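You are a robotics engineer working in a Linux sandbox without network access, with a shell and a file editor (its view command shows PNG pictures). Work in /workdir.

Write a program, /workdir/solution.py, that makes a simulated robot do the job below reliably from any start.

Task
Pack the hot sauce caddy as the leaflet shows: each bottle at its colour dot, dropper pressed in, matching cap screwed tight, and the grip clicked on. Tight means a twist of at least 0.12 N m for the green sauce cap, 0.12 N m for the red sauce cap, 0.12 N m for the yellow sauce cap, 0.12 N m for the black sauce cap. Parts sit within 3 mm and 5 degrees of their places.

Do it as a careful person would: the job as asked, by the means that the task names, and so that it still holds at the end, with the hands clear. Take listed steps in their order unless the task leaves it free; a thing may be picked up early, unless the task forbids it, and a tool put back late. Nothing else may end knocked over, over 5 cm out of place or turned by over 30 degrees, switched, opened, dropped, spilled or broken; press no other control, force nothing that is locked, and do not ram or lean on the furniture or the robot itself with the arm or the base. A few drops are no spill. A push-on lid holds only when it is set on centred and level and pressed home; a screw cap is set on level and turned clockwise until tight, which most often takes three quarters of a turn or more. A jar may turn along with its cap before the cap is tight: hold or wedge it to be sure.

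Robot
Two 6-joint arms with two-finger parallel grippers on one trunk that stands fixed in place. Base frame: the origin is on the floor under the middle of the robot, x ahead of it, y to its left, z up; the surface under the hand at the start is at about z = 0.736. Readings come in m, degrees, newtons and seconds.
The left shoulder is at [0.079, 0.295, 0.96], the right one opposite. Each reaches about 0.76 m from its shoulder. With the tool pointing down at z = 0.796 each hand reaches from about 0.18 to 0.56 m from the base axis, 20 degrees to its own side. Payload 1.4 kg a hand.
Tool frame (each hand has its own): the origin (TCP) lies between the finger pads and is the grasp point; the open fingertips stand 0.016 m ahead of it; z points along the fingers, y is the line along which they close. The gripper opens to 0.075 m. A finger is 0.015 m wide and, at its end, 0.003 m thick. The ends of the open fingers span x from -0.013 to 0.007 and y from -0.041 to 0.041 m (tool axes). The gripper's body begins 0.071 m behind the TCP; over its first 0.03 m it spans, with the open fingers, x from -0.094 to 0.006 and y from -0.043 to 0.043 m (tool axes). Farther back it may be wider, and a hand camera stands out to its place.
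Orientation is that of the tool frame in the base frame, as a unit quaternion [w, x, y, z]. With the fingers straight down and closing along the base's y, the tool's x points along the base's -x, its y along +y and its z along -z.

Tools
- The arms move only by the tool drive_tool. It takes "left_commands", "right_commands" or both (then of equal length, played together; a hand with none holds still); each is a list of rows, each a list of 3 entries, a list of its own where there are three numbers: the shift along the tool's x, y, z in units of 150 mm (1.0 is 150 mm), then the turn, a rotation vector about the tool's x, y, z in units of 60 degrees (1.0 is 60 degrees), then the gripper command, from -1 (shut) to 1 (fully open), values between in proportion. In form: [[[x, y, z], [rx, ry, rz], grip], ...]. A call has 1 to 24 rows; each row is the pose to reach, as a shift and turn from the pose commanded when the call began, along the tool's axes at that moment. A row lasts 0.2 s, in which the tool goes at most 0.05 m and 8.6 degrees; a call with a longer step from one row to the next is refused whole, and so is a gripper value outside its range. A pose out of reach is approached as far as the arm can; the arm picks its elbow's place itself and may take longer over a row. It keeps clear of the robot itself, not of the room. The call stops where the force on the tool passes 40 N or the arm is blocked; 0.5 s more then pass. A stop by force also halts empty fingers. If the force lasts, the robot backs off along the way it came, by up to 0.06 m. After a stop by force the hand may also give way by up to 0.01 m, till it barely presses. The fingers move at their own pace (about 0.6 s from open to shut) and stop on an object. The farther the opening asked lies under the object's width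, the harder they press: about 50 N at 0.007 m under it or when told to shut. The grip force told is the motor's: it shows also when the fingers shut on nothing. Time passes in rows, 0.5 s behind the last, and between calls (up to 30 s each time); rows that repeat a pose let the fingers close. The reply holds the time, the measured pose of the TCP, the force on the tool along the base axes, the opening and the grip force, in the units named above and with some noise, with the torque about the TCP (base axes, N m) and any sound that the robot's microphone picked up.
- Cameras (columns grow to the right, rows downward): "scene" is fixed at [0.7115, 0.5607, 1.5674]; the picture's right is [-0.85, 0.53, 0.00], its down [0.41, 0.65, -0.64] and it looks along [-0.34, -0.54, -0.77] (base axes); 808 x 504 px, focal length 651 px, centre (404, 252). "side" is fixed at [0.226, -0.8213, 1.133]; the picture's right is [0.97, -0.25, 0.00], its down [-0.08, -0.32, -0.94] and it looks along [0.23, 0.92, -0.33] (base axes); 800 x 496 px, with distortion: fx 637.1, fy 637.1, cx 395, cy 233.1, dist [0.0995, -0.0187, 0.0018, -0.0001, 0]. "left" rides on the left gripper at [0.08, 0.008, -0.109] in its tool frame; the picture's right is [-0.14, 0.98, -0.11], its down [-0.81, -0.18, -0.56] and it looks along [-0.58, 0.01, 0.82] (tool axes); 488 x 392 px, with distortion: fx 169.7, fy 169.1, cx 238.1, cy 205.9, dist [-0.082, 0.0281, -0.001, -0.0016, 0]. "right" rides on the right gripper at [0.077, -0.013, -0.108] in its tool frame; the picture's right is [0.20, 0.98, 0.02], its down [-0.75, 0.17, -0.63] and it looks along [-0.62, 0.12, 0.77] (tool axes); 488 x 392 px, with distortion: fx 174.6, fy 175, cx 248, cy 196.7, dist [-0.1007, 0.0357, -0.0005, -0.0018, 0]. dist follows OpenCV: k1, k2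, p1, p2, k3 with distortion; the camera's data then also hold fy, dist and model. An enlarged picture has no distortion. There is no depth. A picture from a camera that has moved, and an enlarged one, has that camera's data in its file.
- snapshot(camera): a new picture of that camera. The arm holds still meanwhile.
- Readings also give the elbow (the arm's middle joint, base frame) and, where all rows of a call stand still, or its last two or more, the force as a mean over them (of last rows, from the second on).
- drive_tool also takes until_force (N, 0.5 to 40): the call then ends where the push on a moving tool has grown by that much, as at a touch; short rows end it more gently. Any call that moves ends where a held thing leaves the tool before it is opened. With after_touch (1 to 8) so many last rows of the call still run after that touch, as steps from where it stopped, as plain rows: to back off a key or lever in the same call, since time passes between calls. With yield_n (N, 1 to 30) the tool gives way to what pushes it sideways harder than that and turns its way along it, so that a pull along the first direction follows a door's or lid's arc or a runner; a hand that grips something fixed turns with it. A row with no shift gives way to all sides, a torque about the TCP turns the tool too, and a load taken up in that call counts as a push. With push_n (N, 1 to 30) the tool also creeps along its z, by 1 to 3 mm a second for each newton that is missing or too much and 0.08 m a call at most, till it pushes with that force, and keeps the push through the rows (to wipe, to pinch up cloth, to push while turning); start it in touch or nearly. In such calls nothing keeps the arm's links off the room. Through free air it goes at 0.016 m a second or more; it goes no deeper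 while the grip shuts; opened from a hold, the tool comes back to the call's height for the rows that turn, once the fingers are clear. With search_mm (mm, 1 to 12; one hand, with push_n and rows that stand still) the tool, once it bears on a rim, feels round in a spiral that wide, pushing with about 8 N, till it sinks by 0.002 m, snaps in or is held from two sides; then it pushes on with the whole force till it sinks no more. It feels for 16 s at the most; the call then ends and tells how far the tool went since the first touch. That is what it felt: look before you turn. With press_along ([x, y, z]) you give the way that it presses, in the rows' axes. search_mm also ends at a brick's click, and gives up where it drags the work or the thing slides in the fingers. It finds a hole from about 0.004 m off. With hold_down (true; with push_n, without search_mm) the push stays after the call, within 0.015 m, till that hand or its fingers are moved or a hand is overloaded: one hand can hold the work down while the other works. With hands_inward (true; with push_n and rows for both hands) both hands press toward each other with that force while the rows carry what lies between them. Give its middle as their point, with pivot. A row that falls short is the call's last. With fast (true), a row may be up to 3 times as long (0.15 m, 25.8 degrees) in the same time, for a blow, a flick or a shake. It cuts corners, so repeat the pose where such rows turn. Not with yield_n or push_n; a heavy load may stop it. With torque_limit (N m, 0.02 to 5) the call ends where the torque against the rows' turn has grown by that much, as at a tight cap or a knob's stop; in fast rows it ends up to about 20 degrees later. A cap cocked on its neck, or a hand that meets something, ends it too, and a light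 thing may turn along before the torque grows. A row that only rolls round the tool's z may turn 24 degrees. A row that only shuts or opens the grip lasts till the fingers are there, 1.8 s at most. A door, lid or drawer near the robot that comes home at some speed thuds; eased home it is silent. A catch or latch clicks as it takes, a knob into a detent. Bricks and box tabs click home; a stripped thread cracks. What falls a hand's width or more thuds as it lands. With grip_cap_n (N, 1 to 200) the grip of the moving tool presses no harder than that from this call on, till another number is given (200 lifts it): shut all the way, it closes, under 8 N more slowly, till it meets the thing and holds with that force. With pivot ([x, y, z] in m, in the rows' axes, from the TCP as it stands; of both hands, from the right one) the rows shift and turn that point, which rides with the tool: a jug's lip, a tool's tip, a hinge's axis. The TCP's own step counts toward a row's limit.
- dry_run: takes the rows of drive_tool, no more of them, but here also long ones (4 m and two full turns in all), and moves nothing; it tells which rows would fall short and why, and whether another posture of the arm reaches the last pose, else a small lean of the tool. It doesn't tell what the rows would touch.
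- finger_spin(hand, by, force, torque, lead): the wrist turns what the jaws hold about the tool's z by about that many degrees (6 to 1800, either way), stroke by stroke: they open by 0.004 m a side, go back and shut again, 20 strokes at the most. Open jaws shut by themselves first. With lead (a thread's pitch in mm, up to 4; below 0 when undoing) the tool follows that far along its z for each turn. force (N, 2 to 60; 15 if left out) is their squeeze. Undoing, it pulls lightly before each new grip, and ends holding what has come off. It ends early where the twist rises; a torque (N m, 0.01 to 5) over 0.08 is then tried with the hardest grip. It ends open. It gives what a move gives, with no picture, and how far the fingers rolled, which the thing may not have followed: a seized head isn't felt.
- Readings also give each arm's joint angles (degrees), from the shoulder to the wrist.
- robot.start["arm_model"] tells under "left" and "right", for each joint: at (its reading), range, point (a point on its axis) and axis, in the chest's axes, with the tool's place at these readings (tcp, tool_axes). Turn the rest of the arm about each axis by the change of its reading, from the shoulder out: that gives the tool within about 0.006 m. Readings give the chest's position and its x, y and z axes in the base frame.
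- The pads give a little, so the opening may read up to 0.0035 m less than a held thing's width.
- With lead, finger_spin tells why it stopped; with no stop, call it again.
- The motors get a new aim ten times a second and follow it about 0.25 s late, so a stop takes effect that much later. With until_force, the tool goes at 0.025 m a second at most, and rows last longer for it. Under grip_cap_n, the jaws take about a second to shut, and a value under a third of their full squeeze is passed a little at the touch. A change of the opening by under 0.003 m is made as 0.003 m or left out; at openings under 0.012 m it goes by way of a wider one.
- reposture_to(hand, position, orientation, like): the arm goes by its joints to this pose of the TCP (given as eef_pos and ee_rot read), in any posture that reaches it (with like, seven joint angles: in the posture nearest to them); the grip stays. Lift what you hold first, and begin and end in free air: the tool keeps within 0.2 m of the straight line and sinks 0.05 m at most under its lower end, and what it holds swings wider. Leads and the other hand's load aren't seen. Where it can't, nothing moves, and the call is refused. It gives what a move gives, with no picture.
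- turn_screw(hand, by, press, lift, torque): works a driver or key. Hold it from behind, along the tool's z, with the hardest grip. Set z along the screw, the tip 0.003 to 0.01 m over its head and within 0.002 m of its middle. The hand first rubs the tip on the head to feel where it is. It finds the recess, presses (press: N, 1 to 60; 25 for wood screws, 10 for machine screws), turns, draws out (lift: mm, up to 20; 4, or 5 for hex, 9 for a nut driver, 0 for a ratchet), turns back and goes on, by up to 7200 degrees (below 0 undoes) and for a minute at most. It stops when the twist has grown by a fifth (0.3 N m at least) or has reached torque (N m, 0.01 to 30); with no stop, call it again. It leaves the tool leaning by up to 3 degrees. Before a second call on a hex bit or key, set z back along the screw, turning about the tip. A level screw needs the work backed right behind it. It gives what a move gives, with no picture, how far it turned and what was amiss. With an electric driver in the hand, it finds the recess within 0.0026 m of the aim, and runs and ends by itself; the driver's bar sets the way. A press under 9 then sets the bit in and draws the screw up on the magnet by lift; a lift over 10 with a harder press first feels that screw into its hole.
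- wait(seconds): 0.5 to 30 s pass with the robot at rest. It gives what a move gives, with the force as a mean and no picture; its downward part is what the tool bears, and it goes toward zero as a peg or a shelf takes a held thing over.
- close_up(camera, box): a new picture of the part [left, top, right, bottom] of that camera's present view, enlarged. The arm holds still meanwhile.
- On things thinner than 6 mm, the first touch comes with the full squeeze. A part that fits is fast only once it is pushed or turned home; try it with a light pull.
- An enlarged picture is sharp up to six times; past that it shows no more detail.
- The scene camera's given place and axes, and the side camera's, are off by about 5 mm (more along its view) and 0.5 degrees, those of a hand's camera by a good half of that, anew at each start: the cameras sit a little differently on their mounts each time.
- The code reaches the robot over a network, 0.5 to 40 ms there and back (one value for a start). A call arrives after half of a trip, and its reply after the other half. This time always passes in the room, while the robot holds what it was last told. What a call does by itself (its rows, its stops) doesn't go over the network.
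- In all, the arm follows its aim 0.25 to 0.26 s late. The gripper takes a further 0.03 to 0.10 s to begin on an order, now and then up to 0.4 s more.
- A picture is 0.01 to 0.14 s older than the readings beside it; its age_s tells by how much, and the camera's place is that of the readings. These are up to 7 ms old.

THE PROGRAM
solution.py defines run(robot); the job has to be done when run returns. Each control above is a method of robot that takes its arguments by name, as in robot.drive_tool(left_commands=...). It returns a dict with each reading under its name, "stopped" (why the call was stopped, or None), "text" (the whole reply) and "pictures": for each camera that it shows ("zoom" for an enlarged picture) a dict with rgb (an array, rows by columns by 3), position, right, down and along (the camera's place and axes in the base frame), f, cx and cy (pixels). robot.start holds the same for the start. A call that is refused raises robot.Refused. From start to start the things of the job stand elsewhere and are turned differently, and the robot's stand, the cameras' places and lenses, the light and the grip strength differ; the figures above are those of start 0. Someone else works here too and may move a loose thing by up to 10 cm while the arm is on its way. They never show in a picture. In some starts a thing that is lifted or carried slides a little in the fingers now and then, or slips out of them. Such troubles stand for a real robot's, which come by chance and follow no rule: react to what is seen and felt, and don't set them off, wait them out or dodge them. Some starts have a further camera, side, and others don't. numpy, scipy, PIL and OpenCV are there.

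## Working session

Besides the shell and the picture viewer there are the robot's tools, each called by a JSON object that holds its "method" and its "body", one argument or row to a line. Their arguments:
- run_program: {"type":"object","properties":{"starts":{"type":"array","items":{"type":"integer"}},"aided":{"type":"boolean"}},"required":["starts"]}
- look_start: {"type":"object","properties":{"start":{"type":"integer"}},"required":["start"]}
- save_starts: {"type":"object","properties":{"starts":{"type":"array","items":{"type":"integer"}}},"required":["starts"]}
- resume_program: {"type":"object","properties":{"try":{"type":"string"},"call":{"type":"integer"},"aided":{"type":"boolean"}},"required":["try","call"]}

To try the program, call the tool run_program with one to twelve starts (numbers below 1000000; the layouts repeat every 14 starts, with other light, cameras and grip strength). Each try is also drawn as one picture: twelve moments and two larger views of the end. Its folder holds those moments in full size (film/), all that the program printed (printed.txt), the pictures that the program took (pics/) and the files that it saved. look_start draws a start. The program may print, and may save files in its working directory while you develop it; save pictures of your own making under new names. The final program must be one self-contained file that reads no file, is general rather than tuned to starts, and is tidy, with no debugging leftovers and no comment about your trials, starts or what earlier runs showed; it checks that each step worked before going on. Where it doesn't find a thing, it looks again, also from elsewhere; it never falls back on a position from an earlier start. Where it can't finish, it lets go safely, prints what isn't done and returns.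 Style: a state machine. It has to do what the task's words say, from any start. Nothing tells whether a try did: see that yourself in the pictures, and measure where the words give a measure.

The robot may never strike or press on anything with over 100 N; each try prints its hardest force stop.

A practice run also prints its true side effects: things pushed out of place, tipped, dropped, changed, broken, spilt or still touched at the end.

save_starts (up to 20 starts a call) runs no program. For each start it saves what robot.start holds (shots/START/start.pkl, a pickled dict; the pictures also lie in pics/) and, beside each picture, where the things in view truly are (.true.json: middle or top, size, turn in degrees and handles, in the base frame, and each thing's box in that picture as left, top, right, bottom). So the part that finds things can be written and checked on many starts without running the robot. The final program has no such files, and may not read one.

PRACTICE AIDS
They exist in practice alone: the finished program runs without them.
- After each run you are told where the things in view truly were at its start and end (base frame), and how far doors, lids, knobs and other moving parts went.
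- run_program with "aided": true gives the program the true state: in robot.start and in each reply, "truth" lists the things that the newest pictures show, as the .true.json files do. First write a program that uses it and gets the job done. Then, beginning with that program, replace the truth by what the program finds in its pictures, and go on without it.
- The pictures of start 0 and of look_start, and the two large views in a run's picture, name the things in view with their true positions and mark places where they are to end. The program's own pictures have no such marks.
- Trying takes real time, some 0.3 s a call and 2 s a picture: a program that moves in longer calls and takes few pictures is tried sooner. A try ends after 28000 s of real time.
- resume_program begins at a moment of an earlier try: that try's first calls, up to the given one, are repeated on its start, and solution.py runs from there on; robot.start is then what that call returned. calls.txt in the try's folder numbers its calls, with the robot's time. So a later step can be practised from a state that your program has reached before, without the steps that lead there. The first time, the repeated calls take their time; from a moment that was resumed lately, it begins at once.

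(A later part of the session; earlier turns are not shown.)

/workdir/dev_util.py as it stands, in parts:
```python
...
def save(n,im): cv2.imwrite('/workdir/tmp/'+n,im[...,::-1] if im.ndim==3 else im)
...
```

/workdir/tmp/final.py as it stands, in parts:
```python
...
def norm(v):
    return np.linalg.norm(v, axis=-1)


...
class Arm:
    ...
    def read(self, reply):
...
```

{"method": "run_program", "body": {
  "starts": [200,201,202,203,204,205]
}}

```text
start 200: the program ran to its end; ended at 2042 s after 2257 calls; force stops 0; side effects: none; picture: runs/057_start200/film.png
truly, at the start (base frame, m): sauce caddy middle [0.509, -0.038, 0.769], turned -178.0 degrees; low divider middle [0.481, -0.27, 0.775], turned 89.0 degrees; tall divider middle [0.556, -0.272, 0.845], turned 89.0 degrees; green sauce bottle middle [0.463, 0.162, 0.823], turned 142.0 degrees; red sauce bottle middle [0.532, 0.239, 0.823], turned -12.0 degrees; yellow sauce bottle middle [0.553, 0.172, 0.823], turned 111.0 degrees; black sauce bottle middle [0.41, 0.23, 0.823], turned 75.0 degrees; caddy grip middle [0.417, -0.257, 0.763], turned 114.0 degrees; dropper insert middle [0.522, -0.279, 0.759], turned 6.0 degrees; green sauce cap middle [0.351, 0.104, 0.765], turned -83.0 degrees; dropper insert middle [0.323, -0.268, 0.759], turned 117.0 degrees; red sauce cap middle [0.298, 0.329, 0.755], turned 18.0 degrees; dropper insert middle [0.379, -0.339, 0.759], turned 161.0 degrees; yellow sauce cap middle [0.295, 0.093, 0.755], turned 39.0 degrees; dropper insert middle [0.431, -0.161, 0.759], turned 145.0 degrees; black sauce cap middle [0.339, 0.18, 0.765], turned 150.0 degrees
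truly, at the end (base frame, m): sauce caddy middle [0.387, -0.047, 0.769], turned 180.0 degrees; low divider middle [0.387, -0.047, 0.772], turned 90.0 degrees; tall divider middle [0.387, -0.046, 0.841], turned 180.0 degrees; green sauce bottle middle [0.42, -0.016, 0.821], turned 57.0 degrees; red sauce bottle middle [0.354, -0.017, 0.821], turned -93.0 degrees; yellow sauce bottle middle [0.421, -0.076, 0.821], turned 71.0 degrees; black sauce bottle middle [0.354, -0.076, 0.821], turned -142.0 degrees; caddy grip middle [0.387, -0.046, 0.936], turned 180.0 degrees; dropper insert middle [0.354, -0.076, 0.898], turned 17.0 degrees; green sauce cap middle [0.42, -0.016, 0.896], turned -14.0 degrees; dropper insert middle [0.42, -0.016, 0.898], turned -135.0 degrees; red sauce cap middle [0.354, -0.017, 0.895], turned -47.0 degrees; dropper insert middle [0.421, -0.076, 0.898], turned -157.0 degrees; yellow sauce cap middle [0.421, -0.076, 0.896], turned 37.0 degrees; dropper insert middle [0.354, -0.017, 0.898], turned 157.0 degrees; black sauce cap middle [0.354, -0.076, 0.896], turned 128.0 degrees
The caddy is packed.

start 201: the program ran to its end; ended at 1977 s after 2151 calls; force stops 0; side effects: none; picture: runs/057_start201/film.png
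truly, at the start (base frame, m): sauce caddy middle [0.528, 0.037, 0.775], turned -79.0 degrees; low divider middle [0.516, -0.196, 0.78], turned 98.0 degrees; tall divider middle [0.567, -0.187, 0.849], turned 105.0 degrees; green sauce bottle middle [0.658, 0.291, 0.829], turned -67.0 degrees; red sauce bottle middle [0.581, 0.171, 0.829], turned 149.0 degrees; yellow sauce bottle middle [0.67, 0.166, 0.829], turned -131.0 degrees; black sauce bottle middle [0.528, 0.265, 0.829], turned 100.0 degrees; caddy grip middle [0.45, -0.224, 0.769], turned -115.0 degrees; dropper insert middle [0.561, -0.096, 0.765], turned 110.0 degrees; green sauce cap middle [0.358, 0.242, 0.76], turned -93.0 degrees; dropper insert middle [0.49, -0.34, 0.755], turned -64.0 degrees; red sauce cap middle [0.444, 0.432, 0.762], turned 7.0 degrees; dropper insert middle [0.487, -0.277, 0.765], turned -160.0 degrees; yellow sauce cap middle [0.455, 0.217, 0.772], turned -51.0 degrees; dropper insert middle [0.356, -0.258, 0.765], turned -99.0 degrees; black sauce cap middle [0.398, 0.281, 0.772], turned -123.0 degrees
truly, at the end (base frame, m): sauce caddy middle [0.39, 0.003, 0.775], turned 0.0 degrees; low divider middle [0.389, 0.003, 0.777], turned -90.0 degrees; tall divider middle [0.389, 0.003, 0.846], turned 180.0 degrees; green sauce bottle middle [0.358, -0.026, 0.826], turned -31.0 degrees; red sauce bottle middle [0.422, -0.027, 0.826], turned 95.0 degrees; yellow sauce bottle middle [0.357, 0.031, 0.826], turned 161.0 degrees; black sauce bottle middle [0.421, 0.032, 0.826], turned 156.0 degrees; caddy grip middle [0.389, 0.003, 0.939], turned -180.0 degrees; dropper insert middle [0.357, 0.031, 0.902], turned 99.0 degrees; green sauce cap middle [0.358, -0.026, 0.899],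 turned -116.0 degrees; dropper insert middle [0.358, -0.026, 0.902], turned -41.0 degrees; red sauce cap middle [0.422, -0.027, 0.899], turned 35.0 degrees; dropper insert middle [0.421, 0.032, 0.902], turned -130.0 degrees; yellow sauce cap middle [0.357, 0.031, 0.899], turned 13.0 degrees; dropper insert middle [0.422, -0.027, 0.902], turned -95.0 degrees; black sauce cap middle [0.421, 0.032, 0.899], turned 28.0 degrees
The caddy is packed.

start 202: the program ran to its end; ended at 2119 s after 2318 calls; force stops 0; side effects: none; picture: runs/057_start202/film.png
truly, at the start (base frame, m): sauce caddy middle [0.584, 0.091, 0.762], turned 101.0 degrees; low divider middle [0.541, -0.19, 0.767], turned 82.0 degrees; tall divider middle [0.628, -0.196, 0.829], turned 80.0 degrees; green sauce bottle middle [0.582, 0.273, 0.812], turned -27.0 degrees; red sauce bottle middle [0.433, 0.301, 0.812], turned 50.0 degrees; yellow sauce bottle middle [0.543, 0.209, 0.812], turned -117.0 degrees; black sauce bottle middle [0.539, 0.327, 0.812], turned -50.0 degrees; caddy grip middle [0.471, -0.155, 0.757], turned 97.0 degrees; dropper insert middle [0.561, -0.281, 0.754], turned -30.0 degrees; green sauce cap middle [0.346, 0.244, 0.761], turned -27.0 degrees; dropper insert middle [0.505, -0.305, 0.744], turned -103.0 degrees; red sauce cap middle [0.346, 0.406, 0.75], turned 47.0 degrees; dropper insert middle [0.409, -0.173, 0.754], turned -115.0 degrees; yellow sauce cap middle [0.37, 0.155, 0.761], turned -82.0 degrees; dropper insert middle [0.478, -0.236, 0.754], turned 75.0 degrees; black sauce cap middle [0.356, 0.206, 0.761], turned -115.0 degrees
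truly, at the end (base frame, m): sauce caddy middle [0.4, 0.027, 0.762], turned 0.0 degrees; low divider middle [0.4, 0.027, 0.764], turned 90.0 degrees; tall divider middle [0.4, 0.027, 0.826], turned -180.0 degrees; green sauce bottle middle [0.372, 0.001, 0.808], turned 106.0 degrees; red sauce bottle middle [0.43, 0.001, 0.808], turned -26.0 degrees; yellow sauce bottle middle [0.372, 0.053, 0.808], turned 178.0 degrees; black sauce bottle middle [0.43, 0.052, 0.808], turned -9.0 degrees; caddy grip middle [0.4, 0.027, 0.909], turned 0.0 degrees; dropper insert middle [0.43, 0.001, 0.876], turned -31.0 degrees; green sauce cap middle [0.372, 0.001, 0.874], turned 43.0 degrees; dropper insert middle [0.372, 0.001, 0.876], turned -94.0 degrees; red sauce cap middle [0.43, 0.001, 0.874], turned 29.0 degrees; dropper insert middle [0.372, 0.053, 0.876], turned -95.0 degrees; yellow sauce cap middle [0.372, 0.053, 0.874], turned -42.0 degrees; dropper insert middle [0.43, 0.052, 0.876], turned 112.0 degrees; black sauce cap middle [0.43, 0.052, 0.874], turned 12.0 degrees
DROPPERS: the dropper isn't where it was
The caddy is packed.

start 203: the program ran to its end; ended at 2445 s after 2654 calls; force stops 0; side effects: none; picture: runs/057_start203/film.png
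truly, at the start (base frame, m): sauce caddy middle [0.487, -0.014, 0.777], turned 140.0 degrees; low divider middle [0.504, -0.229, 0.783], turned 94.0 degrees; tall divider middle [0.575, -0.224, 0.849], turned 94.0 degrees; green sauce bottle middle [0.446, 0.288, 0.829], turned 132.0 degrees; red sauce bottle middle [0.469, 0.149, 0.829], turned 14.0 degrees; yellow sauce bottle middle [0.684, 0.357, 0.769], turned -83.0 degrees; black sauce bottle middle [0.587, 0.204, 0.829], turned 88.0 degrees; caddy grip middle [0.428, -0.177, 0.772], turned 42.0 degrees; dropper insert middle [0.368, -0.163, 0.771], turned -134.0 degrees; green sauce cap middle [0.382, 0.127, 0.774], turned -92.0 degrees; dropper insert middle [0.445, -0.331, 0.768], turned -32.0 degrees; red sauce cap middle [0.402, 0.415, 0.765], turned 40.0 degrees; dropper insert middle [0.543, -0.325, 0.768], turned 31.0 degrees; yellow sauce cap middle [0.353, 0.196, 0.774], turned 7.0 degrees; dropper insert middle [0.362, -0.239, 0.768], turned -174.0 degrees; black sauce cap middle [0.328, 0.233, 0.774], turned -90.0 degrees
truly, at the end (base frame, m): sauce caddy middle [0.389, -0.002, 0.777], turned 180.0 degrees; low divider middle [0.389, -0.002, 0.78], turned 90.0 degrees; tall divider middle [0.388, -0.002, 0.846], turned 180.0 degrees; green sauce bottle middle [0.419, 0.026, 0.826], turned -148.0 degrees; red sauce bottle middle [0.359, 0.027, 0.826], turned -25.0 degrees; yellow sauce bottle middle [0.419, -0.029, 0.826], turned -64.0 degrees; black sauce bottle middle [0.359, -0.03, 0.826], turned 123.0 degrees; caddy grip middle [0.388, -0.002, 0.935], turned 0.0 degrees; dropper insert middle [0.359, -0.03, 0.899], turned -150.0 degrees; green sauce cap middle [0.419, 0.026, 0.897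], turned 135.0 degrees; dropper insert middle [0.419, -0.029, 0.899], turned -25.0 degrees; red sauce cap middle [0.359, 0.027, 0.897], turned -176.0 degrees; dropper insert middle [0.419, 0.026, 0.899], turned 79.0 degrees; yellow sauce cap middle [0.419, -0.029, 0.897], turned 165.0 degrees; dropper insert middle [0.359, 0.027, 0.899], turned 163.0 degrees; black sauce cap middle [0.359, -0.03, 0.897], turned 79.0 degrees
The caddy is packed.

start 204: the program ran to its end; ended at 2119 s after 2455 calls; force stops 0; side effects: none; picture: runs/057_start204/film.png
truly, at the start (base frame, m): sauce caddy middle [0.518, -0.096, 0.768], turned 137.0 degrees; low divider middle [0.478, -0.325, 0.773], turned 84.0 degrees; tall divider middle [0.547, -0.332, 0.838], turned 84.0 degrees; green sauce bottle middle [0.462, 0.16, 0.82], turned 176.0 degrees; red sauce bottle middle [0.603, 0.084, 0.82], turned 89.0 degrees; yellow sauce bottle middle [0.466, 0.083, 0.82], turned 121.0 degrees; black sauce bottle middle [0.586, 0.14, 0.82], turned 122.0 degrees; caddy grip middle [0.418, -0.359, 0.762], turned -78.0 degrees; dropper insert middle [0.349, -0.447, 0.749], turned 12.0 degrees; green sauce cap middle [0.37, 0.091, 0.766], turned -169.0 degrees; dropper insert middle [0.303, -0.269, 0.749], turned 74.0 degrees; red sauce cap middle [0.384, 0.26, 0.766], turned 160.0 degrees; dropper insert middle [0.29, -0.327, 0.749], turned 105.0 degrees; yellow sauce cap middle [0.39, 0.141, 0.766], turned -147.0 degrees; dropper insert middle [0.384, -0.274, 0.759], turned 134.0 degrees; black sauce cap middle [0.338, 0.168, 0.766], turned -64.0 degrees
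truly, at the end (base frame, m): sauce caddy middle [0.391, -0.038, 0.768], turned -180.0 degrees; low divider middle [0.391, -0.038, 0.77], turned 90.0 degrees; tall divider middle [0.391, -0.038, 0.835], turned -180.0 degrees; green sauce bottle middle [0.42, -0.011, 0.816], turned 94.0 degrees; red sauce bottle middle [0.36, -0.009, 0.816], turned 7.0 degrees; yellow sauce bottle middle [0.422, -0.064, 0.816], turned -160.0 degrees; black sauce bottle middle [0.361, -0.065, 0.816], turned 149.0 degrees; caddy grip middle [0.391, -0.038, 0.923], turned 1.0 degrees; dropper insert middle [0.36, -0.009, 0.888], turned 109.0 degrees; green sauce cap middle [0.42, -0.011, 0.885], turned -27.0 degrees; dropper insert middle [0.42, -0.011, 0.888], turned 128.0 degrees; red sauce cap middle [0.36, -0.009, 0.885], turned -159.0 degrees; dropper insert middle [0.422, -0.064, 0.888], turned 130.0 degrees; yellow sauce cap middle [0.422, -0.064, 0.885], turned 22.0 degrees; dropper insert middle [0.361, -0.065, 0.888], turned 88.0 degrees; black sauce cap middle [0.361, -0.065, 0.885], turned -8.0 degrees
DROPPERS: the dropper isn't where it was
TIGHTEN: something holds the left hand back
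CAPS: the red cap doesn't enter its seat
The caddy is packed.

start 205: the program ran to its end; ended at 1916 s after 2104 calls; force stops 0; side effects: none; picture: runs/057_start205/film.png
truly, at the start (base frame, m): sauce caddy middle [0.535, 0.013, 0.768], turned -17.0 degrees; low divider middle [0.503, -0.206, 0.773], turned 73.0 degrees; tall divider middle [0.574, -0.228, 0.842], turned 73.0 degrees; green sauce bottle middle [0.505, 0.201, 0.822], turned -142.0 degrees; red sauce bottle middle [0.583, 0.171, 0.822], turned -83.0 degrees; yellow sauce bottle middle [0.478, 0.303, 0.822], turned 110.0 degrees; black sauce bottle middle [0.582, 0.288, 0.822], turned 107.0 degrees; caddy grip middle [0.409, -0.189, 0.762], turned 47.0 degrees; dropper insert middle [0.4, -0.129, 0.758], turned -67.0 degrees; green sauce cap middle [0.407, 0.236, 0.765], turned -98.0 degrees; dropper insert middle [0.618, -0.203, 0.758], turned -54.0 degrees; red sauce cap middle [0.402, 0.411, 0.754], turned 162.0 degrees; dropper insert middle [0.451, -0.288, 0.758], turned 136.0 degrees; yellow sauce cap middle [0.372, 0.192, 0.765], turned 94.0 degrees; dropper insert middle [0.365, -0.258, 0.758], turned 92.0 degrees; black sauce cap middle [0.393, 0.308, 0.765], turned -153.0 degrees
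truly, at the end (base frame, m): sauce caddy middle [0.392, 0.053, 0.768], turned 0.0 degrees; low divider middle [0.392, 0.053, 0.77], turned 90.0 degrees; tall divider middle [0.392, 0.053, 0.839], turned 0.0 degrees; green sauce bottle middle [0.361, 0.023, 0.819], turned 138.0 degrees; red sauce bottle middle [0.424, 0.024, 0.819], turned -137.0 degrees; yellow sauce bottle middle [0.36, 0.082, 0.819], turned 37.0 degrees; black sauce bottle middle [0.424, 0.083, 0.819], turned 7.0 degrees; caddy grip middle [0.392, 0.053, 0.932], turned 0.0 degrees; dropper insert middle [0.36, 0.082, 0.895], turned -1.0 degrees; green sauce cap middle [0.361, 0.023, 0.892], turned -106.0 degrees; dropper insert middle [0.424, 0.083, 0.895], turned 14.0 degrees; red sauce cap middle [0.424, 0.024, 0.892], turned 146.0 degrees; dropper insert middle [0.424, 0.024, 0.895], turned -180.0 degrees; yellow sauce cap middle [0.36, 0.082, 0.892], turned 126.0 degrees; dropper insert middle [0.361, 0.023, 0.895], turned 106.0 degrees; black sauce cap middle [0.424, 0.083, 0.892], turned -26.0 degrees
The caddy is packed.
```

```bash
cd /workdir; cat tmp/ends.py | head -40; ls runs/057_start200 runs/057_start200/film; df -h /workdir | tail -1
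```

```text
import numpy as np
# start: caddy(x,y,z,yaw), grip(x,y,z), bottles g r y k (x,y), bottle z, dropper z, caps z
E={100:((390,-12,773,180),(389,-13,920),[(418,15),(359,14),(418,-37),(361,-40)],819,887,(885,885,885,885)),
101:((398,51,760,0),(398,51,910),[(369,24),(427,25),(369,77),(428,77)],807,876,(874,)*4),
102:((389,-51,769,180),(388,-51,936),[(422,-23),(356,-21),(423,-80),(357,-80)],821,898,(896,895,895,895)),
103:((390,2,775,-1),(389,2,939),[(356,-25),(421,-28),(357,31),(421,31)],826,902,(899,)*4),
104:((399,25,762,0),(399,25,909),[(370,-1),(428,0),(369,52),(427,52)],808,876,(874,)*4),
105:((388,-4,777,180),(388,-4,935),[(420,23),(358,23),(421,-32),(356,-32)],826,899,(897,)*4),
106:((387,-36,768,180),(387,-36,923),[(417,-8),(357,-8),(418,-63),(357,-62)],816,888,(885,)*4),
107:((391,55,768,0),(390,56,932),[(358,26),(424,27),(358,84),(422,84)],819,895,(892,)*4),
108:((388,92,774,180),(388,92,929),[(417,119),(357,119),(420,64),(357,65)],822,894,(892,)*4),
109:((389,25,771,0),(389,25,925),[(358,-1),(421,-3),(359,52),(420,53)],819,890,(888,)*4),
110:((392,-26,756,0),(392,-26,900),[(364,-50),(419,-51),(364,1),(420,1)],801,867,(865,)*4),
111:((389,12,769,0),(389,11,920),[(360,-13),(419,-15),(359,37),(418,38)],816,886,(883,)*4)}
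for s,(c,g,b,bz,dz,cz) in E.items():
    k=(g[2]-c[2])/155.; a=np.radians(c[3]); R=np.array([[np.cos(a),-np.sin(a)],[np.sin(a),np.cos(a)]])
    off=(np.array(b)-c[:2])@R-np.array([(-1,-1),(1,-1),(-1,1),(1,1)])*(30.5,27.5)*k
    print(s,'size %.2f'%k,'bottles off dot',np.linalg.norm(off,axis=1).round(1),'dropper/size %.1f'%((dz-bz)/k),'cap/size',((np.array(cz)-bz)/k).round(1),'grip off %.1f'%np.hypot(g[0]-c[0],g[1]-c[1]))
runs/057_start200:
calls.txt
film
film.png
pics
printed.txt
solution.py

runs/057_start200/film:
00_0s.png
01_53s.png
02_114s.png
03_189s.png
04_302s.png
05_465s.png
06_716s.png
07_883s.png
08_1089s.png
09_1341s.png
10_1739s.png
11_2042s.png
/dev/vda        252G   23G   59G  29% /
```

```bash
cd /workdir && cat > tmp/ends2.py <<'E'
import numpy as np,sys
E={200:((387,-47,769,180),(387,-46,936),[(420,-16),(354,-17),(421,-76),(354,-76)],821,898,(896,895,896,896)),
201:((390,3,775,0),(389,3,939),[(358,-26),(422,-27),(357,31),(421,32)],826,902,(899,)*4),
202:((400,27,762,0),(400,27,909),[(372,1),(430,1),(372,53),(430,52)],808,876,(874,)*4),
203:((389,-2,777,180),(388,-2,935),[(419,26),(359,27),(419,-29),(359,-30)],826,899,(897,)*4),
204:((391,-38,768,180),(391,-38,923),[(420,-11),(360,-9),(422,-64),(361,-65)],816,888,(885,)*4),
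205:((392,53,768,0),(392,53,932),[(361,23),(424,24),(360,82),(424,83)],819,895,(892,)*4),
#NEXT
}
for s,(c,g,b,bz,dz,cz) in E.items():
    if s<int(sys.argv[1]): continue
    k=(g[2]-c[2])/155.9; a=np.radians(c[3]); R=np.array([[np.cos(a),-np.sin(a)],[np.sin(a),np.cos(a)]])
    off=(np.array(b)-c[:2])@R-np.array([(-1,-1),(1,-1),(-1,1),(1,1)])*(30.5,27.5)*k
    print(s,'size %.2f'%k,'bottles off dot',np.linalg.norm(off,axis=1).round(1),'dropper/size %.1f'%((dz-bz)/k),'cap/size',((np.array(cz)-bz)/k).round(1),'grip off %.1f'%np.hypot(g[0]-c[0],g[1]-c[1]))
E
python tmp/ends2.py 200; python - <<'E'
from PIL import Image
im=Image.open('/workdir/runs/057_start204/film.png'); print(im.size)
E
```

```text
200 size 1.07 bottles off dot [1.6 0.6 1.4 0.6] dropper/size 71.9 cap/size [70.  69.1 70.  70. ] grip off 1.0
201 size 1.05 bottles off dot [0.1 1.1 1.3 1.1] dropper/size 72.2 cap/size [69.4 69.4 69.4 69.4] grip off 1.0
202 size 0.94 bottles off dot [0.8 1.2 0.8 1.6] dropper/size 72.1 cap/size [70. 70. 70. 70.] grip off 0.0
203 size 1.01 bottles off dot [0.9 1.5 1.3 0.9] dropper/size 72.0 cap/size [70.1 70.1 70.1 70.1] grip off 1.0
204 size 0.99 bottles off dot [1.4 1.8 1.5 0.5] dropper/size 72.4 cap/size [69.4 69.4 69.4 69.4] grip off 0.0
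205 size 1.05 bottles off dot [1.5 0.1 0.1 1.1] dropper/size 72.2 cap/size [69.4 69.4 69.4 69.4] grip off 0.0
(1280, 1000)
```

View /workdir/runs/057_start204/film.png

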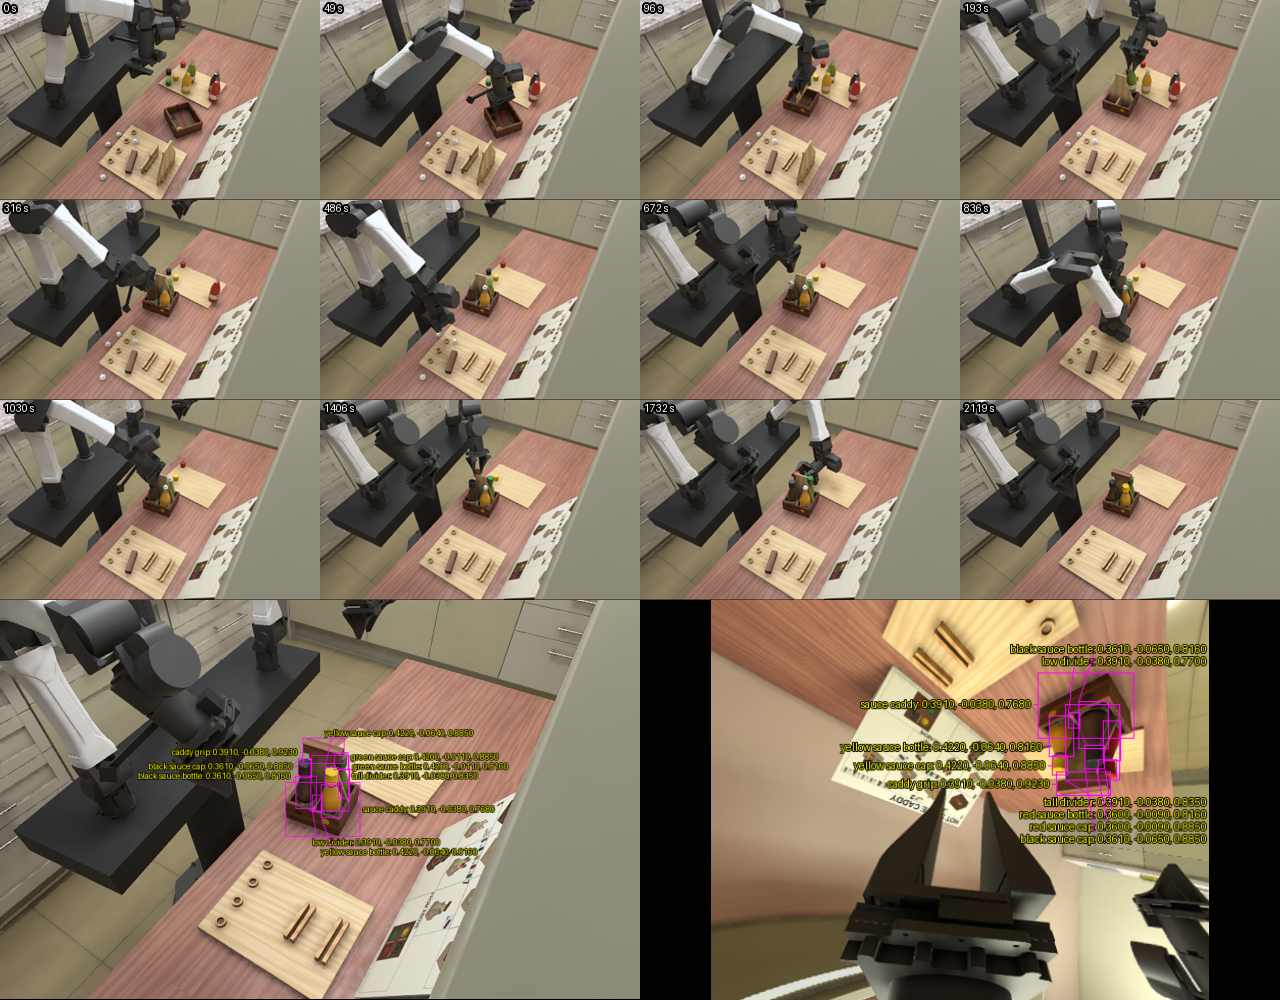

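{"method": "run_program", "body": {
  "starts": [206,207,208,209,210,211]
}}

```text
start 206: the program ran to its end; ended at 2637 s after 2849 calls; force stops 0; side effects: none; picture: runs/058_start206/film.png
truly, at the start (base frame, m): sauce caddy middle [0.512, 0.14, 0.774], turned 168.0 degrees; low divider middle [0.564, -0.068, 0.78], turned 110.0 degrees; tall divider middle [0.63, -0.045, 0.844], turned 110.0 degrees; green sauce bottle middle [0.567, 0.345, 0.826], turned 142.0 degrees; red sauce bottle middle [0.567, 0.424, 0.826], turned 114.0 degrees; yellow sauce bottle middle [0.456, 0.439, 0.826], turned -75.0 degrees; black sauce bottle middle [0.472, 0.321, 0.826], turned -104.0 degrees; caddy grip middle [0.481, -0.112, 0.769], turned -57.0 degrees; dropper insert middle [0.435, -0.059, 0.766], turned -170.0 degrees; green sauce cap middle [0.341, 0.333, 0.772], turned 126.0 degrees; dropper insert middle [0.532, -0.082, 0.765], turned 69.0 degrees; red sauce cap middle [0.36, 0.553, 0.762], turned 36.0 degrees; dropper insert middle [0.387, -0.023, 0.765], turned -25.0 degrees; yellow sauce cap middle [0.362, 0.297, 0.772], turned 19.0 degrees; dropper insert middle [0.67, -0.069, 0.765], turned 113.0 degrees; black sauce cap middle [0.393, 0.407, 0.772], turned 157.0 degrees
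truly, at the end (base frame, m): sauce caddy middle [0.386, 0.092, 0.774], turned -180.0 degrees; low divider middle [0.386, 0.092, 0.777], turned 90.0 degrees; tall divider middle [0.386, 0.092, 0.841], turned -180.0 degrees; green sauce bottle middle [0.417, 0.12, 0.822], turned 78.0 degrees; red sauce bottle middle [0.356, 0.12, 0.822], turned 37.0 degrees; yellow sauce bottle middle [0.417, 0.064, 0.822], turned -174.0 degrees; black sauce bottle middle [0.355, 0.064, 0.822], turned 146.0 degrees; caddy grip middle [0.386, 0.092, 0.929], turned 0.0 degrees; dropper insert middle [0.417, 0.064, 0.894], turned -87.0 degrees; green sauce cap middle [0.417, 0.12, 0.892], turned 80.0 degrees; dropper insert middle [0.356, 0.12, 0.894], turned 114.0 degrees; red sauce cap middle [0.356, 0.12, 0.892], turned 151.0 degrees; dropper insert middle [0.417, 0.12, 0.894], turned -23.0 degrees; yellow sauce cap middle [0.417, 0.064, 0.892], turned -169.0 degrees; dropper insert middle [0.355, 0.064, 0.894], turned 141.0 degrees; black sauce cap middle [0.355, 0.064, 0.892], turned -126.0 degrees
BOTTLES: the left arm was stopped: stopped in row 5 (left hand): the held thing left the tool; the commanded pose is now the measured one
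CAPS: the black cap isn't where it was
The caddy is packed.

start 207: the program ran to its end; ended at 2398 s after 2634 calls; force stops 0; side effects: none; picture: runs/058_start207/film.png
truly, at the start (base frame, m): sauce caddy middle [0.452, 0.043, 0.771], turned -5.0 degrees; low divider middle [0.486, -0.156, 0.776], turned 101.0 degrees; tall divider middle [0.534, -0.161, 0.841], turned 109.0 degrees; green sauce bottle middle [0.497, 0.26, 0.822], turned -138.0 degrees; red sauce bottle middle [0.442, 0.228, 0.822], turned 7.0 degrees; yellow sauce bottle middle [0.509, 0.339, 0.822], turned -63.0 degrees; black sauce bottle middle [0.434, 0.295, 0.822], turned -7.0 degrees; caddy grip middle [0.413, -0.134, 0.766], turned -19.0 degrees; dropper insert middle [0.45, -0.249, 0.762], turned 20.0 degrees; green sauce cap middle [0.39, 0.243, 0.769], turned -74.0 degrees; dropper insert middle [0.597, -0.189, 0.762], turned -102.0 degrees; red sauce cap middle [0.391, 0.4, 0.759], turned 129.0 degrees; dropper insert middle [0.32, -0.209, 0.754], turned -29.0 degrees; yellow sauce cap middle [0.312, 0.3, 0.769], turned 114.0 degrees; dropper insert middle [0.513, -0.313, 0.752], turned 151.0 degrees; black sauce cap middle [0.306, 0.201, 0.769], turned -81.0 degrees
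truly, at the end (base frame, m): sauce caddy middle [0.388, 0.027, 0.771], turned 0.0 degrees; low divider middle [0.388, 0.027, 0.773], turned 90.0 degrees; tall divider middle [0.388, 0.027, 0.838], turned 180.0 degrees; green sauce bottle middle [0.357, 0.001, 0.819], turned 122.0 degrees; red sauce bottle middle [0.418, 0.001, 0.819], turned -25.0 degrees; yellow sauce bottle middle [0.359, 0.055, 0.819], turned -146.0 degrees; black sauce bottle middle [0.418, 0.055, 0.819], turned 28.0 degrees; caddy grip middle [0.388, 0.027, 0.925], turned 0.0 degrees; dropper insert middle [0.418, 0.001, 0.89], turned 39.0 degrees; green sauce cap middle [0.357, 0.001, 0.888], turned 103.0 degrees; dropper insert middle [0.359, 0.055, 0.89], turned -5.0 degrees; red sauce cap middle [0.418, 0.001, 0.888], turned -110.0 degrees; dropper insert middle [0.418, 0.055, 0.89], turned 119.0 degrees; yellow sauce cap middle [0.359, 0.055, 0.888], turned -7.0 degrees; dropper insert middle [0.357, 0.001, 0.89], turned 151.0 degrees; black sauce cap middle [0.418, 0.055, 0.888], turned -127.0 degrees
The caddy is packed.

start 208: the program ran to its end; ended at 2034 s after 2203 calls; force stops 0; side effects: none; picture: runs/058_start208/film.png
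truly, at the start (base frame, m): sauce caddy middle [0.424, -0.056, 0.756], turned -91.0 degrees; low divider middle [0.461, -0.317, 0.761], turned 73.0 degrees; tall divider middle [0.538, -0.343, 0.821], turned 75.0 degrees; green sauce bottle middle [0.658, 0.145, 0.748], turned 88.0 degrees; red sauce bottle middle [0.439, 0.136, 0.804], turned 7.0 degrees; yellow sauce bottle middle [0.438, 0.208, 0.804], turned 3.0 degrees; black sauce bottle middle [0.512, 0.195, 0.804], turned 24.0 degrees; caddy grip middle [0.401, -0.29, 0.751], turned 89.0 degrees; dropper insert middle [0.372, -0.358, 0.748], turned 99.0 degrees; green sauce cap middle [0.347, 0.205, 0.754], turned -158.0 degrees; dropper insert middle [0.495, -0.413, 0.748], turned -5.0 degrees; red sauce cap middle [0.436, 0.316, 0.744], turned 53.0 degrees; dropper insert middle [0.543, -0.248, 0.748], turned -24.0 degrees; yellow sauce cap middle [0.318, 0.071, 0.754], turned -148.0 degrees; dropper insert middle [0.331, -0.415, 0.739], turned -90.0 degrees; black sauce cap middle [0.352, 0.146, 0.754], turned 10.0 degrees
truly, at the end (base frame, m): sauce caddy middle [0.389, -0.027, 0.756], turned 0.0 degrees; low divider middle [0.389, -0.027, 0.758], turned 90.0 degrees; tall divider middle [0.389, -0.027, 0.818], turned 0.0 degrees; green sauce bottle middle [0.36, -0.051, 0.801], turned -26.0 degrees; red sauce bottle middle [0.418, -0.052, 0.801], turned 71.0 degrees; yellow sauce bottle middle [0.36, -0.002, 0.801], turned -69.0 degrees; black sauce bottle middle [0.417, -0.001, 0.801], turned -72.0 degrees; caddy grip middle [0.389, -0.027, 0.9], turned 0.0 degrees; dropper insert middle [0.417, -0.001, 0.867], turned 149.0 degrees; green sauce cap middle [0.36, -0.051, 0.865], turned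 -157.0 degrees; dropper insert middle [0.36, -0.051, 0.867], turned -33.0 degrees; red sauce cap middle [0.418, -0.052, 0.865], turned 79.0 degrees; dropper insert middle [0.36, -0.002, 0.867], turned -1.0 degrees; yellow sauce cap middle [0.36, -0.002, 0.865], turned -34.0 degrees; dropper insert middle [0.418, -0.052, 0.867], turned -104.0 degrees; black sauce cap middle [0.417, -0.001, 0.865], turned 98.0 degrees
The caddy is packed.

start 209: the program ran to its end; ended at 1845 s after 2011 calls; force stops 0; side effects: none; picture: runs/058_start209/film.png
truly, at the start (base frame, m): sauce caddy middle [0.535, 0.033, 0.769], turned 113.0 degrees; low divider middle [0.494, -0.229, 0.775], turned 70.0 degrees; tall divider middle [0.558, -0.252, 0.837], turned 70.0 degrees; green sauce bottle middle [0.595, 0.328, 0.82], turned 117.0 degrees; red sauce bottle middle [0.607, 0.263, 0.82], turned -64.0 degrees; yellow sauce bottle middle [0.478, 0.288, 0.82], turned -119.0 degrees; black sauce bottle middle [0.538, 0.194, 0.82], turned 159.0 degrees; caddy grip middle [0.433, -0.187, 0.764], turned 54.0 degrees; dropper insert middle [0.424, -0.287, 0.761], turned 137.0 degrees; green sauce cap middle [0.425, 0.259, 0.767], turned -170.0 degrees; dropper insert middle [0.308, -0.319, 0.751], turned 35.0 degrees; red sauce cap middle [0.42, 0.446, 0.757], turned 170.0 degrees; dropper insert middle [0.355, -0.164, 0.761], turned 178.0 degrees; yellow sauce cap middle [0.336, 0.172, 0.757], turned -128.0 degrees; dropper insert middle [0.574, -0.304, 0.761], turned 158.0 degrees; black sauce cap middle [0.331, 0.265, 0.756], turned -76.0 degrees
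truly, at the end (base frame, m): sauce caddy middle [0.388, 0.016, 0.769], turned 0.0 degrees; low divider middle [0.388, 0.016, 0.772], turned 89.0 degrees; tall divider middle [0.388, 0.016, 0.835], turned -1.0 degrees; green sauce bottle middle [0.358, -0.011, 0.816], turned -11.0 degrees; red sauce bottle middle [0.417, -0.011, 0.816], turned -80.0 degrees; yellow sauce bottle middle [0.359, 0.041, 0.816], turned 170.0 degrees; black sauce bottle middle [0.418, 0.042, 0.816], turned 72.0 degrees; caddy grip middle [0.388, 0.016, 0.92], turned -1.0 degrees; dropper insert middle [0.359, 0.041, 0.886], turned -172.0 degrees; green sauce cap middle [0.358, -0.011, 0.883], turned -140.0 degrees; dropper insert middle [0.417, -0.011, 0.886], turned 74.0 degrees; red sauce cap middle [0.417, -0.011, 0.883], turned 175.0 degrees; dropper insert middle [0.358, -0.011, 0.886], turned 152.0 degrees; yellow sauce cap middle [0.359, 0.041, 0.883], turned -71.0 degrees; dropper insert middle [0.418, 0.042, 0.886], turned -155.0 degrees; black sauce cap middle [0.418, 0.042, 0.883], turned -10.0 degrees
The caddy is packed.

start 210: the program ran to its end; ended at 1968 s after 2175 calls; force stops 0; side effects: none; picture: runs/058_start210/film.png
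truly, at the start (base frame, m): sauce caddy middle [0.558, 0.03, 0.762], turned -17.0 degrees; low divider middle [0.569, -0.201, 0.767], turned 104.0 degrees; tall divider middle [0.617, -0.18, 0.829], turned 103.0 degrees; green sauce bottle middle [0.445, 0.283, 0.811], turned 23.0 degrees; red sauce bottle middle [0.43, 0.204, 0.811], turned 142.0 degrees; yellow sauce bottle middle [0.557, 0.163, 0.811], turned -61.0 degrees; black sauce bottle middle [0.575, 0.261, 0.811], turned 97.0 degrees; caddy grip middle [0.489, -0.159, 0.756], turned -138.0 degrees; dropper insert middle [0.422, -0.325, 0.744], turned -19.0 degrees; green sauce cap middle [0.352, 0.278, 0.76], turned -94.0 degrees; dropper insert middle [0.383, -0.287, 0.744], turned -66.0 degrees; red sauce cap middle [0.381, 0.375, 0.75], turned -63.0 degrees; dropper insert middle [0.552, -0.295, 0.753], turned -171.0 degrees; yellow sauce cap middle [0.368, 0.182, 0.76], turned -41.0 degrees; dropper insert middle [0.598, -0.323, 0.744], turned 120.0 degrees; black sauce cap middle [0.338, 0.138, 0.76], turned -128.0 degrees
truly, at the end (base frame, m): sauce caddy middle [0.386, -0.002, 0.762], turned 0.0 degrees; low divider middle [0.386, -0.001, 0.764], turned -90.0 degrees; tall divider middle [0.386, -0.001, 0.826], turned 180.0 degrees; green sauce bottle middle [0.358, -0.028, 0.808], turned -81.0 degrees; red sauce bottle middle [0.414, -0.027, 0.808], turned 73.0 degrees; yellow sauce bottle middle [0.356, 0.024, 0.808], turned -114.0 degrees; black sauce bottle middle [0.415, 0.024, 0.808], turned -3.0 degrees; caddy grip middle [0.386, -0.001, 0.909], turned -180.0 degrees; dropper insert middle [0.358, -0.028, 0.876], turned -59.0 degrees; green sauce cap middle [0.358, -0.028, 0.874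], turned -98.0 degrees; dropper insert middle [0.414, -0.027, 0.876], turned -29.0 degrees; red sauce cap middle [0.414, -0.027, 0.874], turned -69.0 degrees; yellow sauce cap middle [0.356, 0.024, 0.874], turned 11.0 degrees; black sauce cap middle [0.415, 0.024, 0.874], turned -33.0 degrees; divider board middle [0.541, -0.208, 0.748], turned -76.0 degrees; bottle board middle [0.465, 0.233, 0.74], turned -90.0 degrees
The caddy is packed.

start 211: the program ran to its end; ended at 2181 s after 2452 calls; force stops 0; side effects: none; picture: runs/058_start211/film.png
truly, at the start (base frame, m): sauce caddy middle [0.594, -0.051, 0.766], turned -94.0 degrees; low divider middle [0.541, -0.249, 0.772], turned 77.0 degrees; tall divider middle [0.581, -0.276, 0.833], turned 76.0 degrees; green sauce bottle middle [0.49, 0.128, 0.815], turned 137.0 degrees; red sauce bottle middle [0.619, 0.187, 0.815], turned 132.0 degrees; yellow sauce bottle middle [0.468, 0.243, 0.815], turned -8.0 degrees; black sauce bottle middle [0.568, 0.28, 0.815], turned -179.0 degrees; caddy grip middle [0.475, -0.194, 0.761], turned 161.0 degrees; dropper insert middle [0.474, -0.31, 0.758], turned -35.0 degrees; green sauce cap middle [0.374, 0.137, 0.765], turned -177.0 degrees; dropper insert middle [0.608, -0.377, 0.75], turned -142.0 degrees; red sauce cap middle [0.37, 0.292, 0.765], turned -127.0 degrees; dropper insert middle [0.509, -0.399, 0.749], turned -166.0 degrees; yellow sauce cap middle [0.413, 0.105, 0.765], turned -81.0 degrees; dropper insert middle [0.38, -0.298, 0.758], turned 72.0 degrees; black sauce cap middle [0.433, 0.195, 0.765], turned 97.0 degrees
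truly, at the end (base frame, m): sauce caddy middle [0.393, -0.024, 0.766], turned 1.0 degrees; low divider middle [0.392, -0.024, 0.769], turned 91.0 degrees; tall divider middle [0.393, -0.025, 0.83], turned -179.0 degrees; green sauce bottle middle [0.365, -0.051, 0.812], turned 44.0 degrees; red sauce bottle middle [0.422, -0.05, 0.812], turned 165.0 degrees; yellow sauce bottle middle [0.363, 0.001, 0.812], turned -77.0 degrees; black sauce bottle middle [0.421, 0.003, 0.812], turned 87.0 degrees; caddy grip middle [0.393, -0.025, 0.913], turned -179.0 degrees; dropper insert middle [0.363, 0.001, 0.88], turned 58.0 degrees; green sauce cap middle [0.365, -0.051, 0.877], turned 159.0 degrees; dropper insert middle [0.421, 0.003, 0.88], turned -8.0 degrees; red sauce cap middle [0.422, -0.05, 0.877], turned -141.0 degrees; dropper insert middle [0.365, -0.051, 0.88], turned -160.0 degrees; yellow sauce cap middle [0.363, 0.001, 0.878], turned -54.0 degrees; dropper insert middle [0.422, -0.05, 0.88], turned 40.0 degrees; black sauce cap middle [0.421, 0.003, 0.877], turned -133.0 degrees
DROPPERS: the fingers missed the dropper
DROPPERS: no hand can move the dropper as it seems to lie
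The caddy is packed.
```

```bash
cd /workdir; python - <<'E'
s=open('tmp/ends2.py').read()
s=s.replace('#NEXT','''206:((386,92,774,180),(386,92,929),[(417,120),(356,120),(417,64),(355,64)],822,894,(892,)*4),
207:((388,27,771,0),(388,27,925),[(357,1),(418,1),(359,55),(418,55)],819,890,(888,)*4),
208:((389,-27,756,0),(389,-27,900),[(360,-51),(418,-52),(360,-2),(417,-1)],801,867,(865,)*4),
209:((388,16,769,0),(388,16,920),[(358,-11),(417,-11),(359,41),(418,42)],816,886,(883,)*4),
210:((386,-2,762,0),(386,-1,909),[(358,-28),(414,-27),(356,24),(415,24)],808,876,(874,)*4),
211:((393,-24,766,1),(393,-25,913),[(365,-51),(422,-50),(363,1),(421,3)],812,880,(877,877,878,877)),
#NEXT''')
open('tmp/ends2.py','w').write(s)
E
python tmp/ends2.py 206; ls runs/058_start210/film; ls runs/058_start210/pics | wc -l; ls runs/058_start210/pics | sed -n '1,6p;$p'; grep -v "drive_tool$\|close_up$\|wait$\|snapshot$" runs/058_start206/calls.txt | head -20
```

```text
206 size 0.99 bottles off dot [0.9 0.7 0.9 0.9] dropper/size 72.4 cap/size [70.4 70.4 70.4 70.4] grip off 0.0
207 size 0.99 bottles off dot [1.5 1.2 1.4 0.8] dropper/size 71.9 cap/size [69.9 69.9 69.9 69.9] grip off 0.0
208 size 0.92 bottles off dot [1.6 0.9 0.9 0.6] dropper/size 71.5 cap/size [69.3 69.3 69.3 69.3] grip off 0.0
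209 size 0.97 bottles off dot [0.6 0.7 1.7 0.8] dropper/size 72.3 cap/size [69.2 69.2 69.2 69.2] grip off 0.0
210 size 0.94 bottles off dot [0.8 1.2 1.2 0.3] dropper/size 72.1 cap/size [70. 70. 70. 70.] grip off 1.0
211 size 0.94 bottles off dot [0.6 0.6 0.9 0.6] dropper/size 72.1 cap/size [68.9 68.9 70.  68.9] grip off 1.0
00_0s.png
01_76s.png
02_124s.png
03_194s.png
04_308s.png
05_475s.png
06_659s.png
07_856s.png
08_1061s.png
09_1309s.png
10_1616s.png
11_1968s.png
2170
000_left.json
000_left.png
000_right.json
000_right.png
000_scene.json
000_scene.png
999_zoom.png
1 0.9 s reposture_to
4 4.2 s reposture_to
321 279.0 s reposture_to
578 475.8 s reposture_to
584 483.7 s reposture_to
707 565.5 s reposture_to
1071 882.6 s dry_run
1072 882.6 s dry_run
1073 882.6 s dry_run
1074 882.7 s dry_run
1075 882.7 s dry_run
1076 882.8 s dry_run
1107 916.2 s reposture_to
1430 1247.7 s dry_run
1431 1247.8 s dry_run
1432 1247.8 s dry_run
1433 1247.9 s dry_run
1477 1293.4 s reposture_to
1559 1377.5 s reposture_to
1608 1427.1 s reposture_to
```

View /workdir/runs/058_start210/film.png

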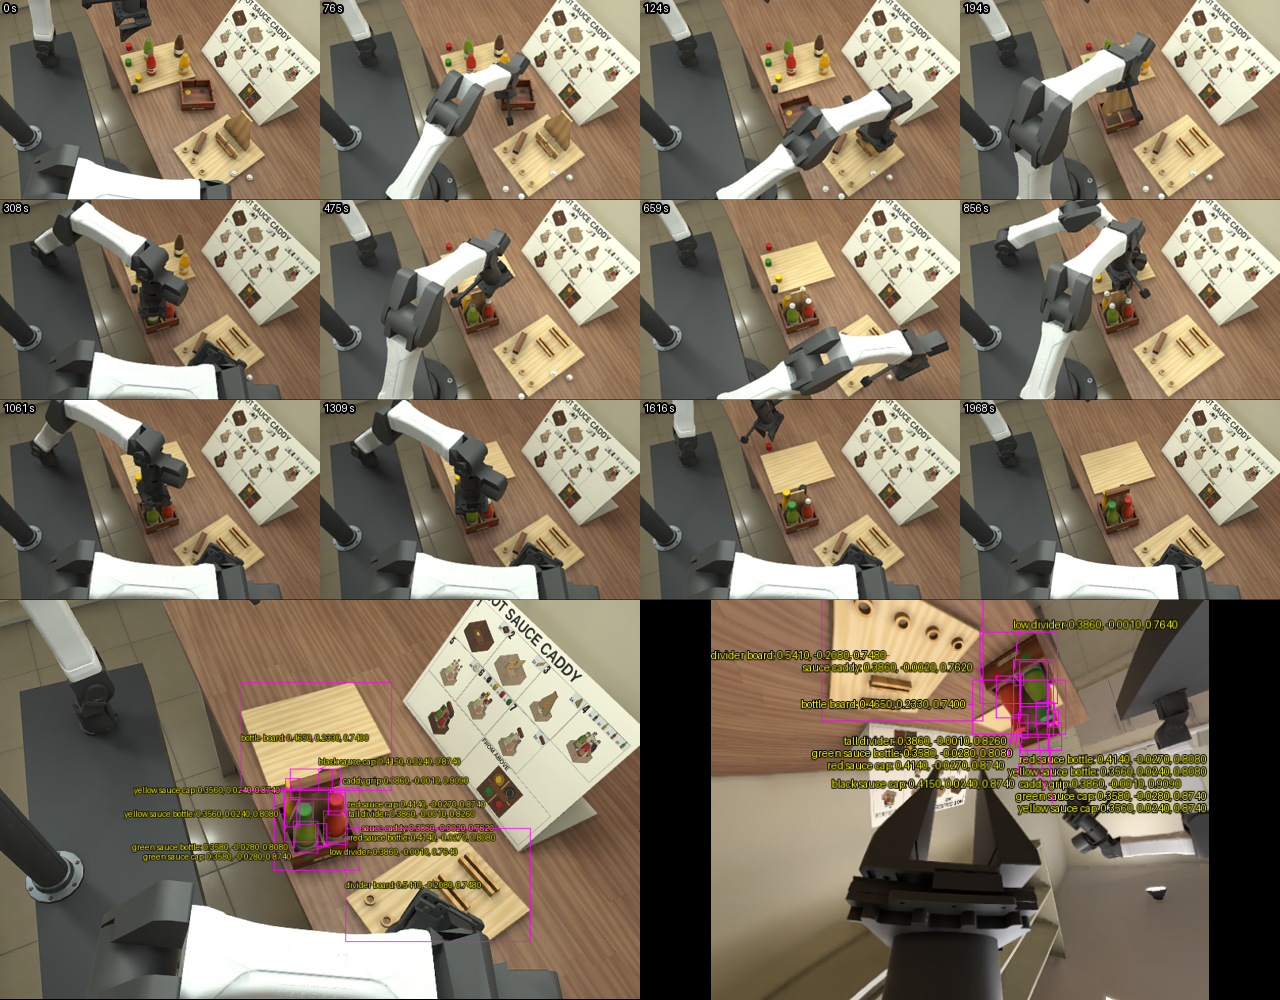

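```bash
cd /workdir && cat > tmp/mt.py <<'E'
import sys,glob,os,re
from PIL import Image,ImageDraw
run,t0,t1,n=sys.argv[1],float(sys.argv[2]),float(sys.argv[3]),int(sys.argv[4])
calls=[l.split() for l in open(f'runs/{run}/calls.txt')]
cu=[(int(c[0]),float(c[1])) for c in calls if c[3] in('close_up','snapshot')]
pics=sorted((int(os.path.basename(p).split('_')[0]),p) for p in glob.glob(f'runs/{run}/pics/*.png') if not os.path.basename(p).startswith('000'))
print(len(cu),len(pics))
sel=[(t,p) for (c,t),(k,p) in zip(cu,pics) if t0<=t<=t1]
print(len(sel))
step=max(1,len(sel)/n); sel=[sel[int(i*step)] for i in range(min(n,len(sel)))]
W,H=213,190
M=Image.new('RGB',(6*W,H*((len(sel)+5)//6)))
for i,(t,p) in enumerate(sel):
    im=Image.open(p).convert('RGB'); im.thumbnail((W,H)); ImageDraw.Draw(im).text((2,2),f'{t:.0f}s '+os.path.basename(p)[:4],fill=(255,255,0))
    M.paste(im,(i%6*W,i//6*H))
M.save(sys.argv[5])
E
python tmp/mt.py 058_start210 690 835 30 tmp/m210.png
```

```text
1081 1081
75
```

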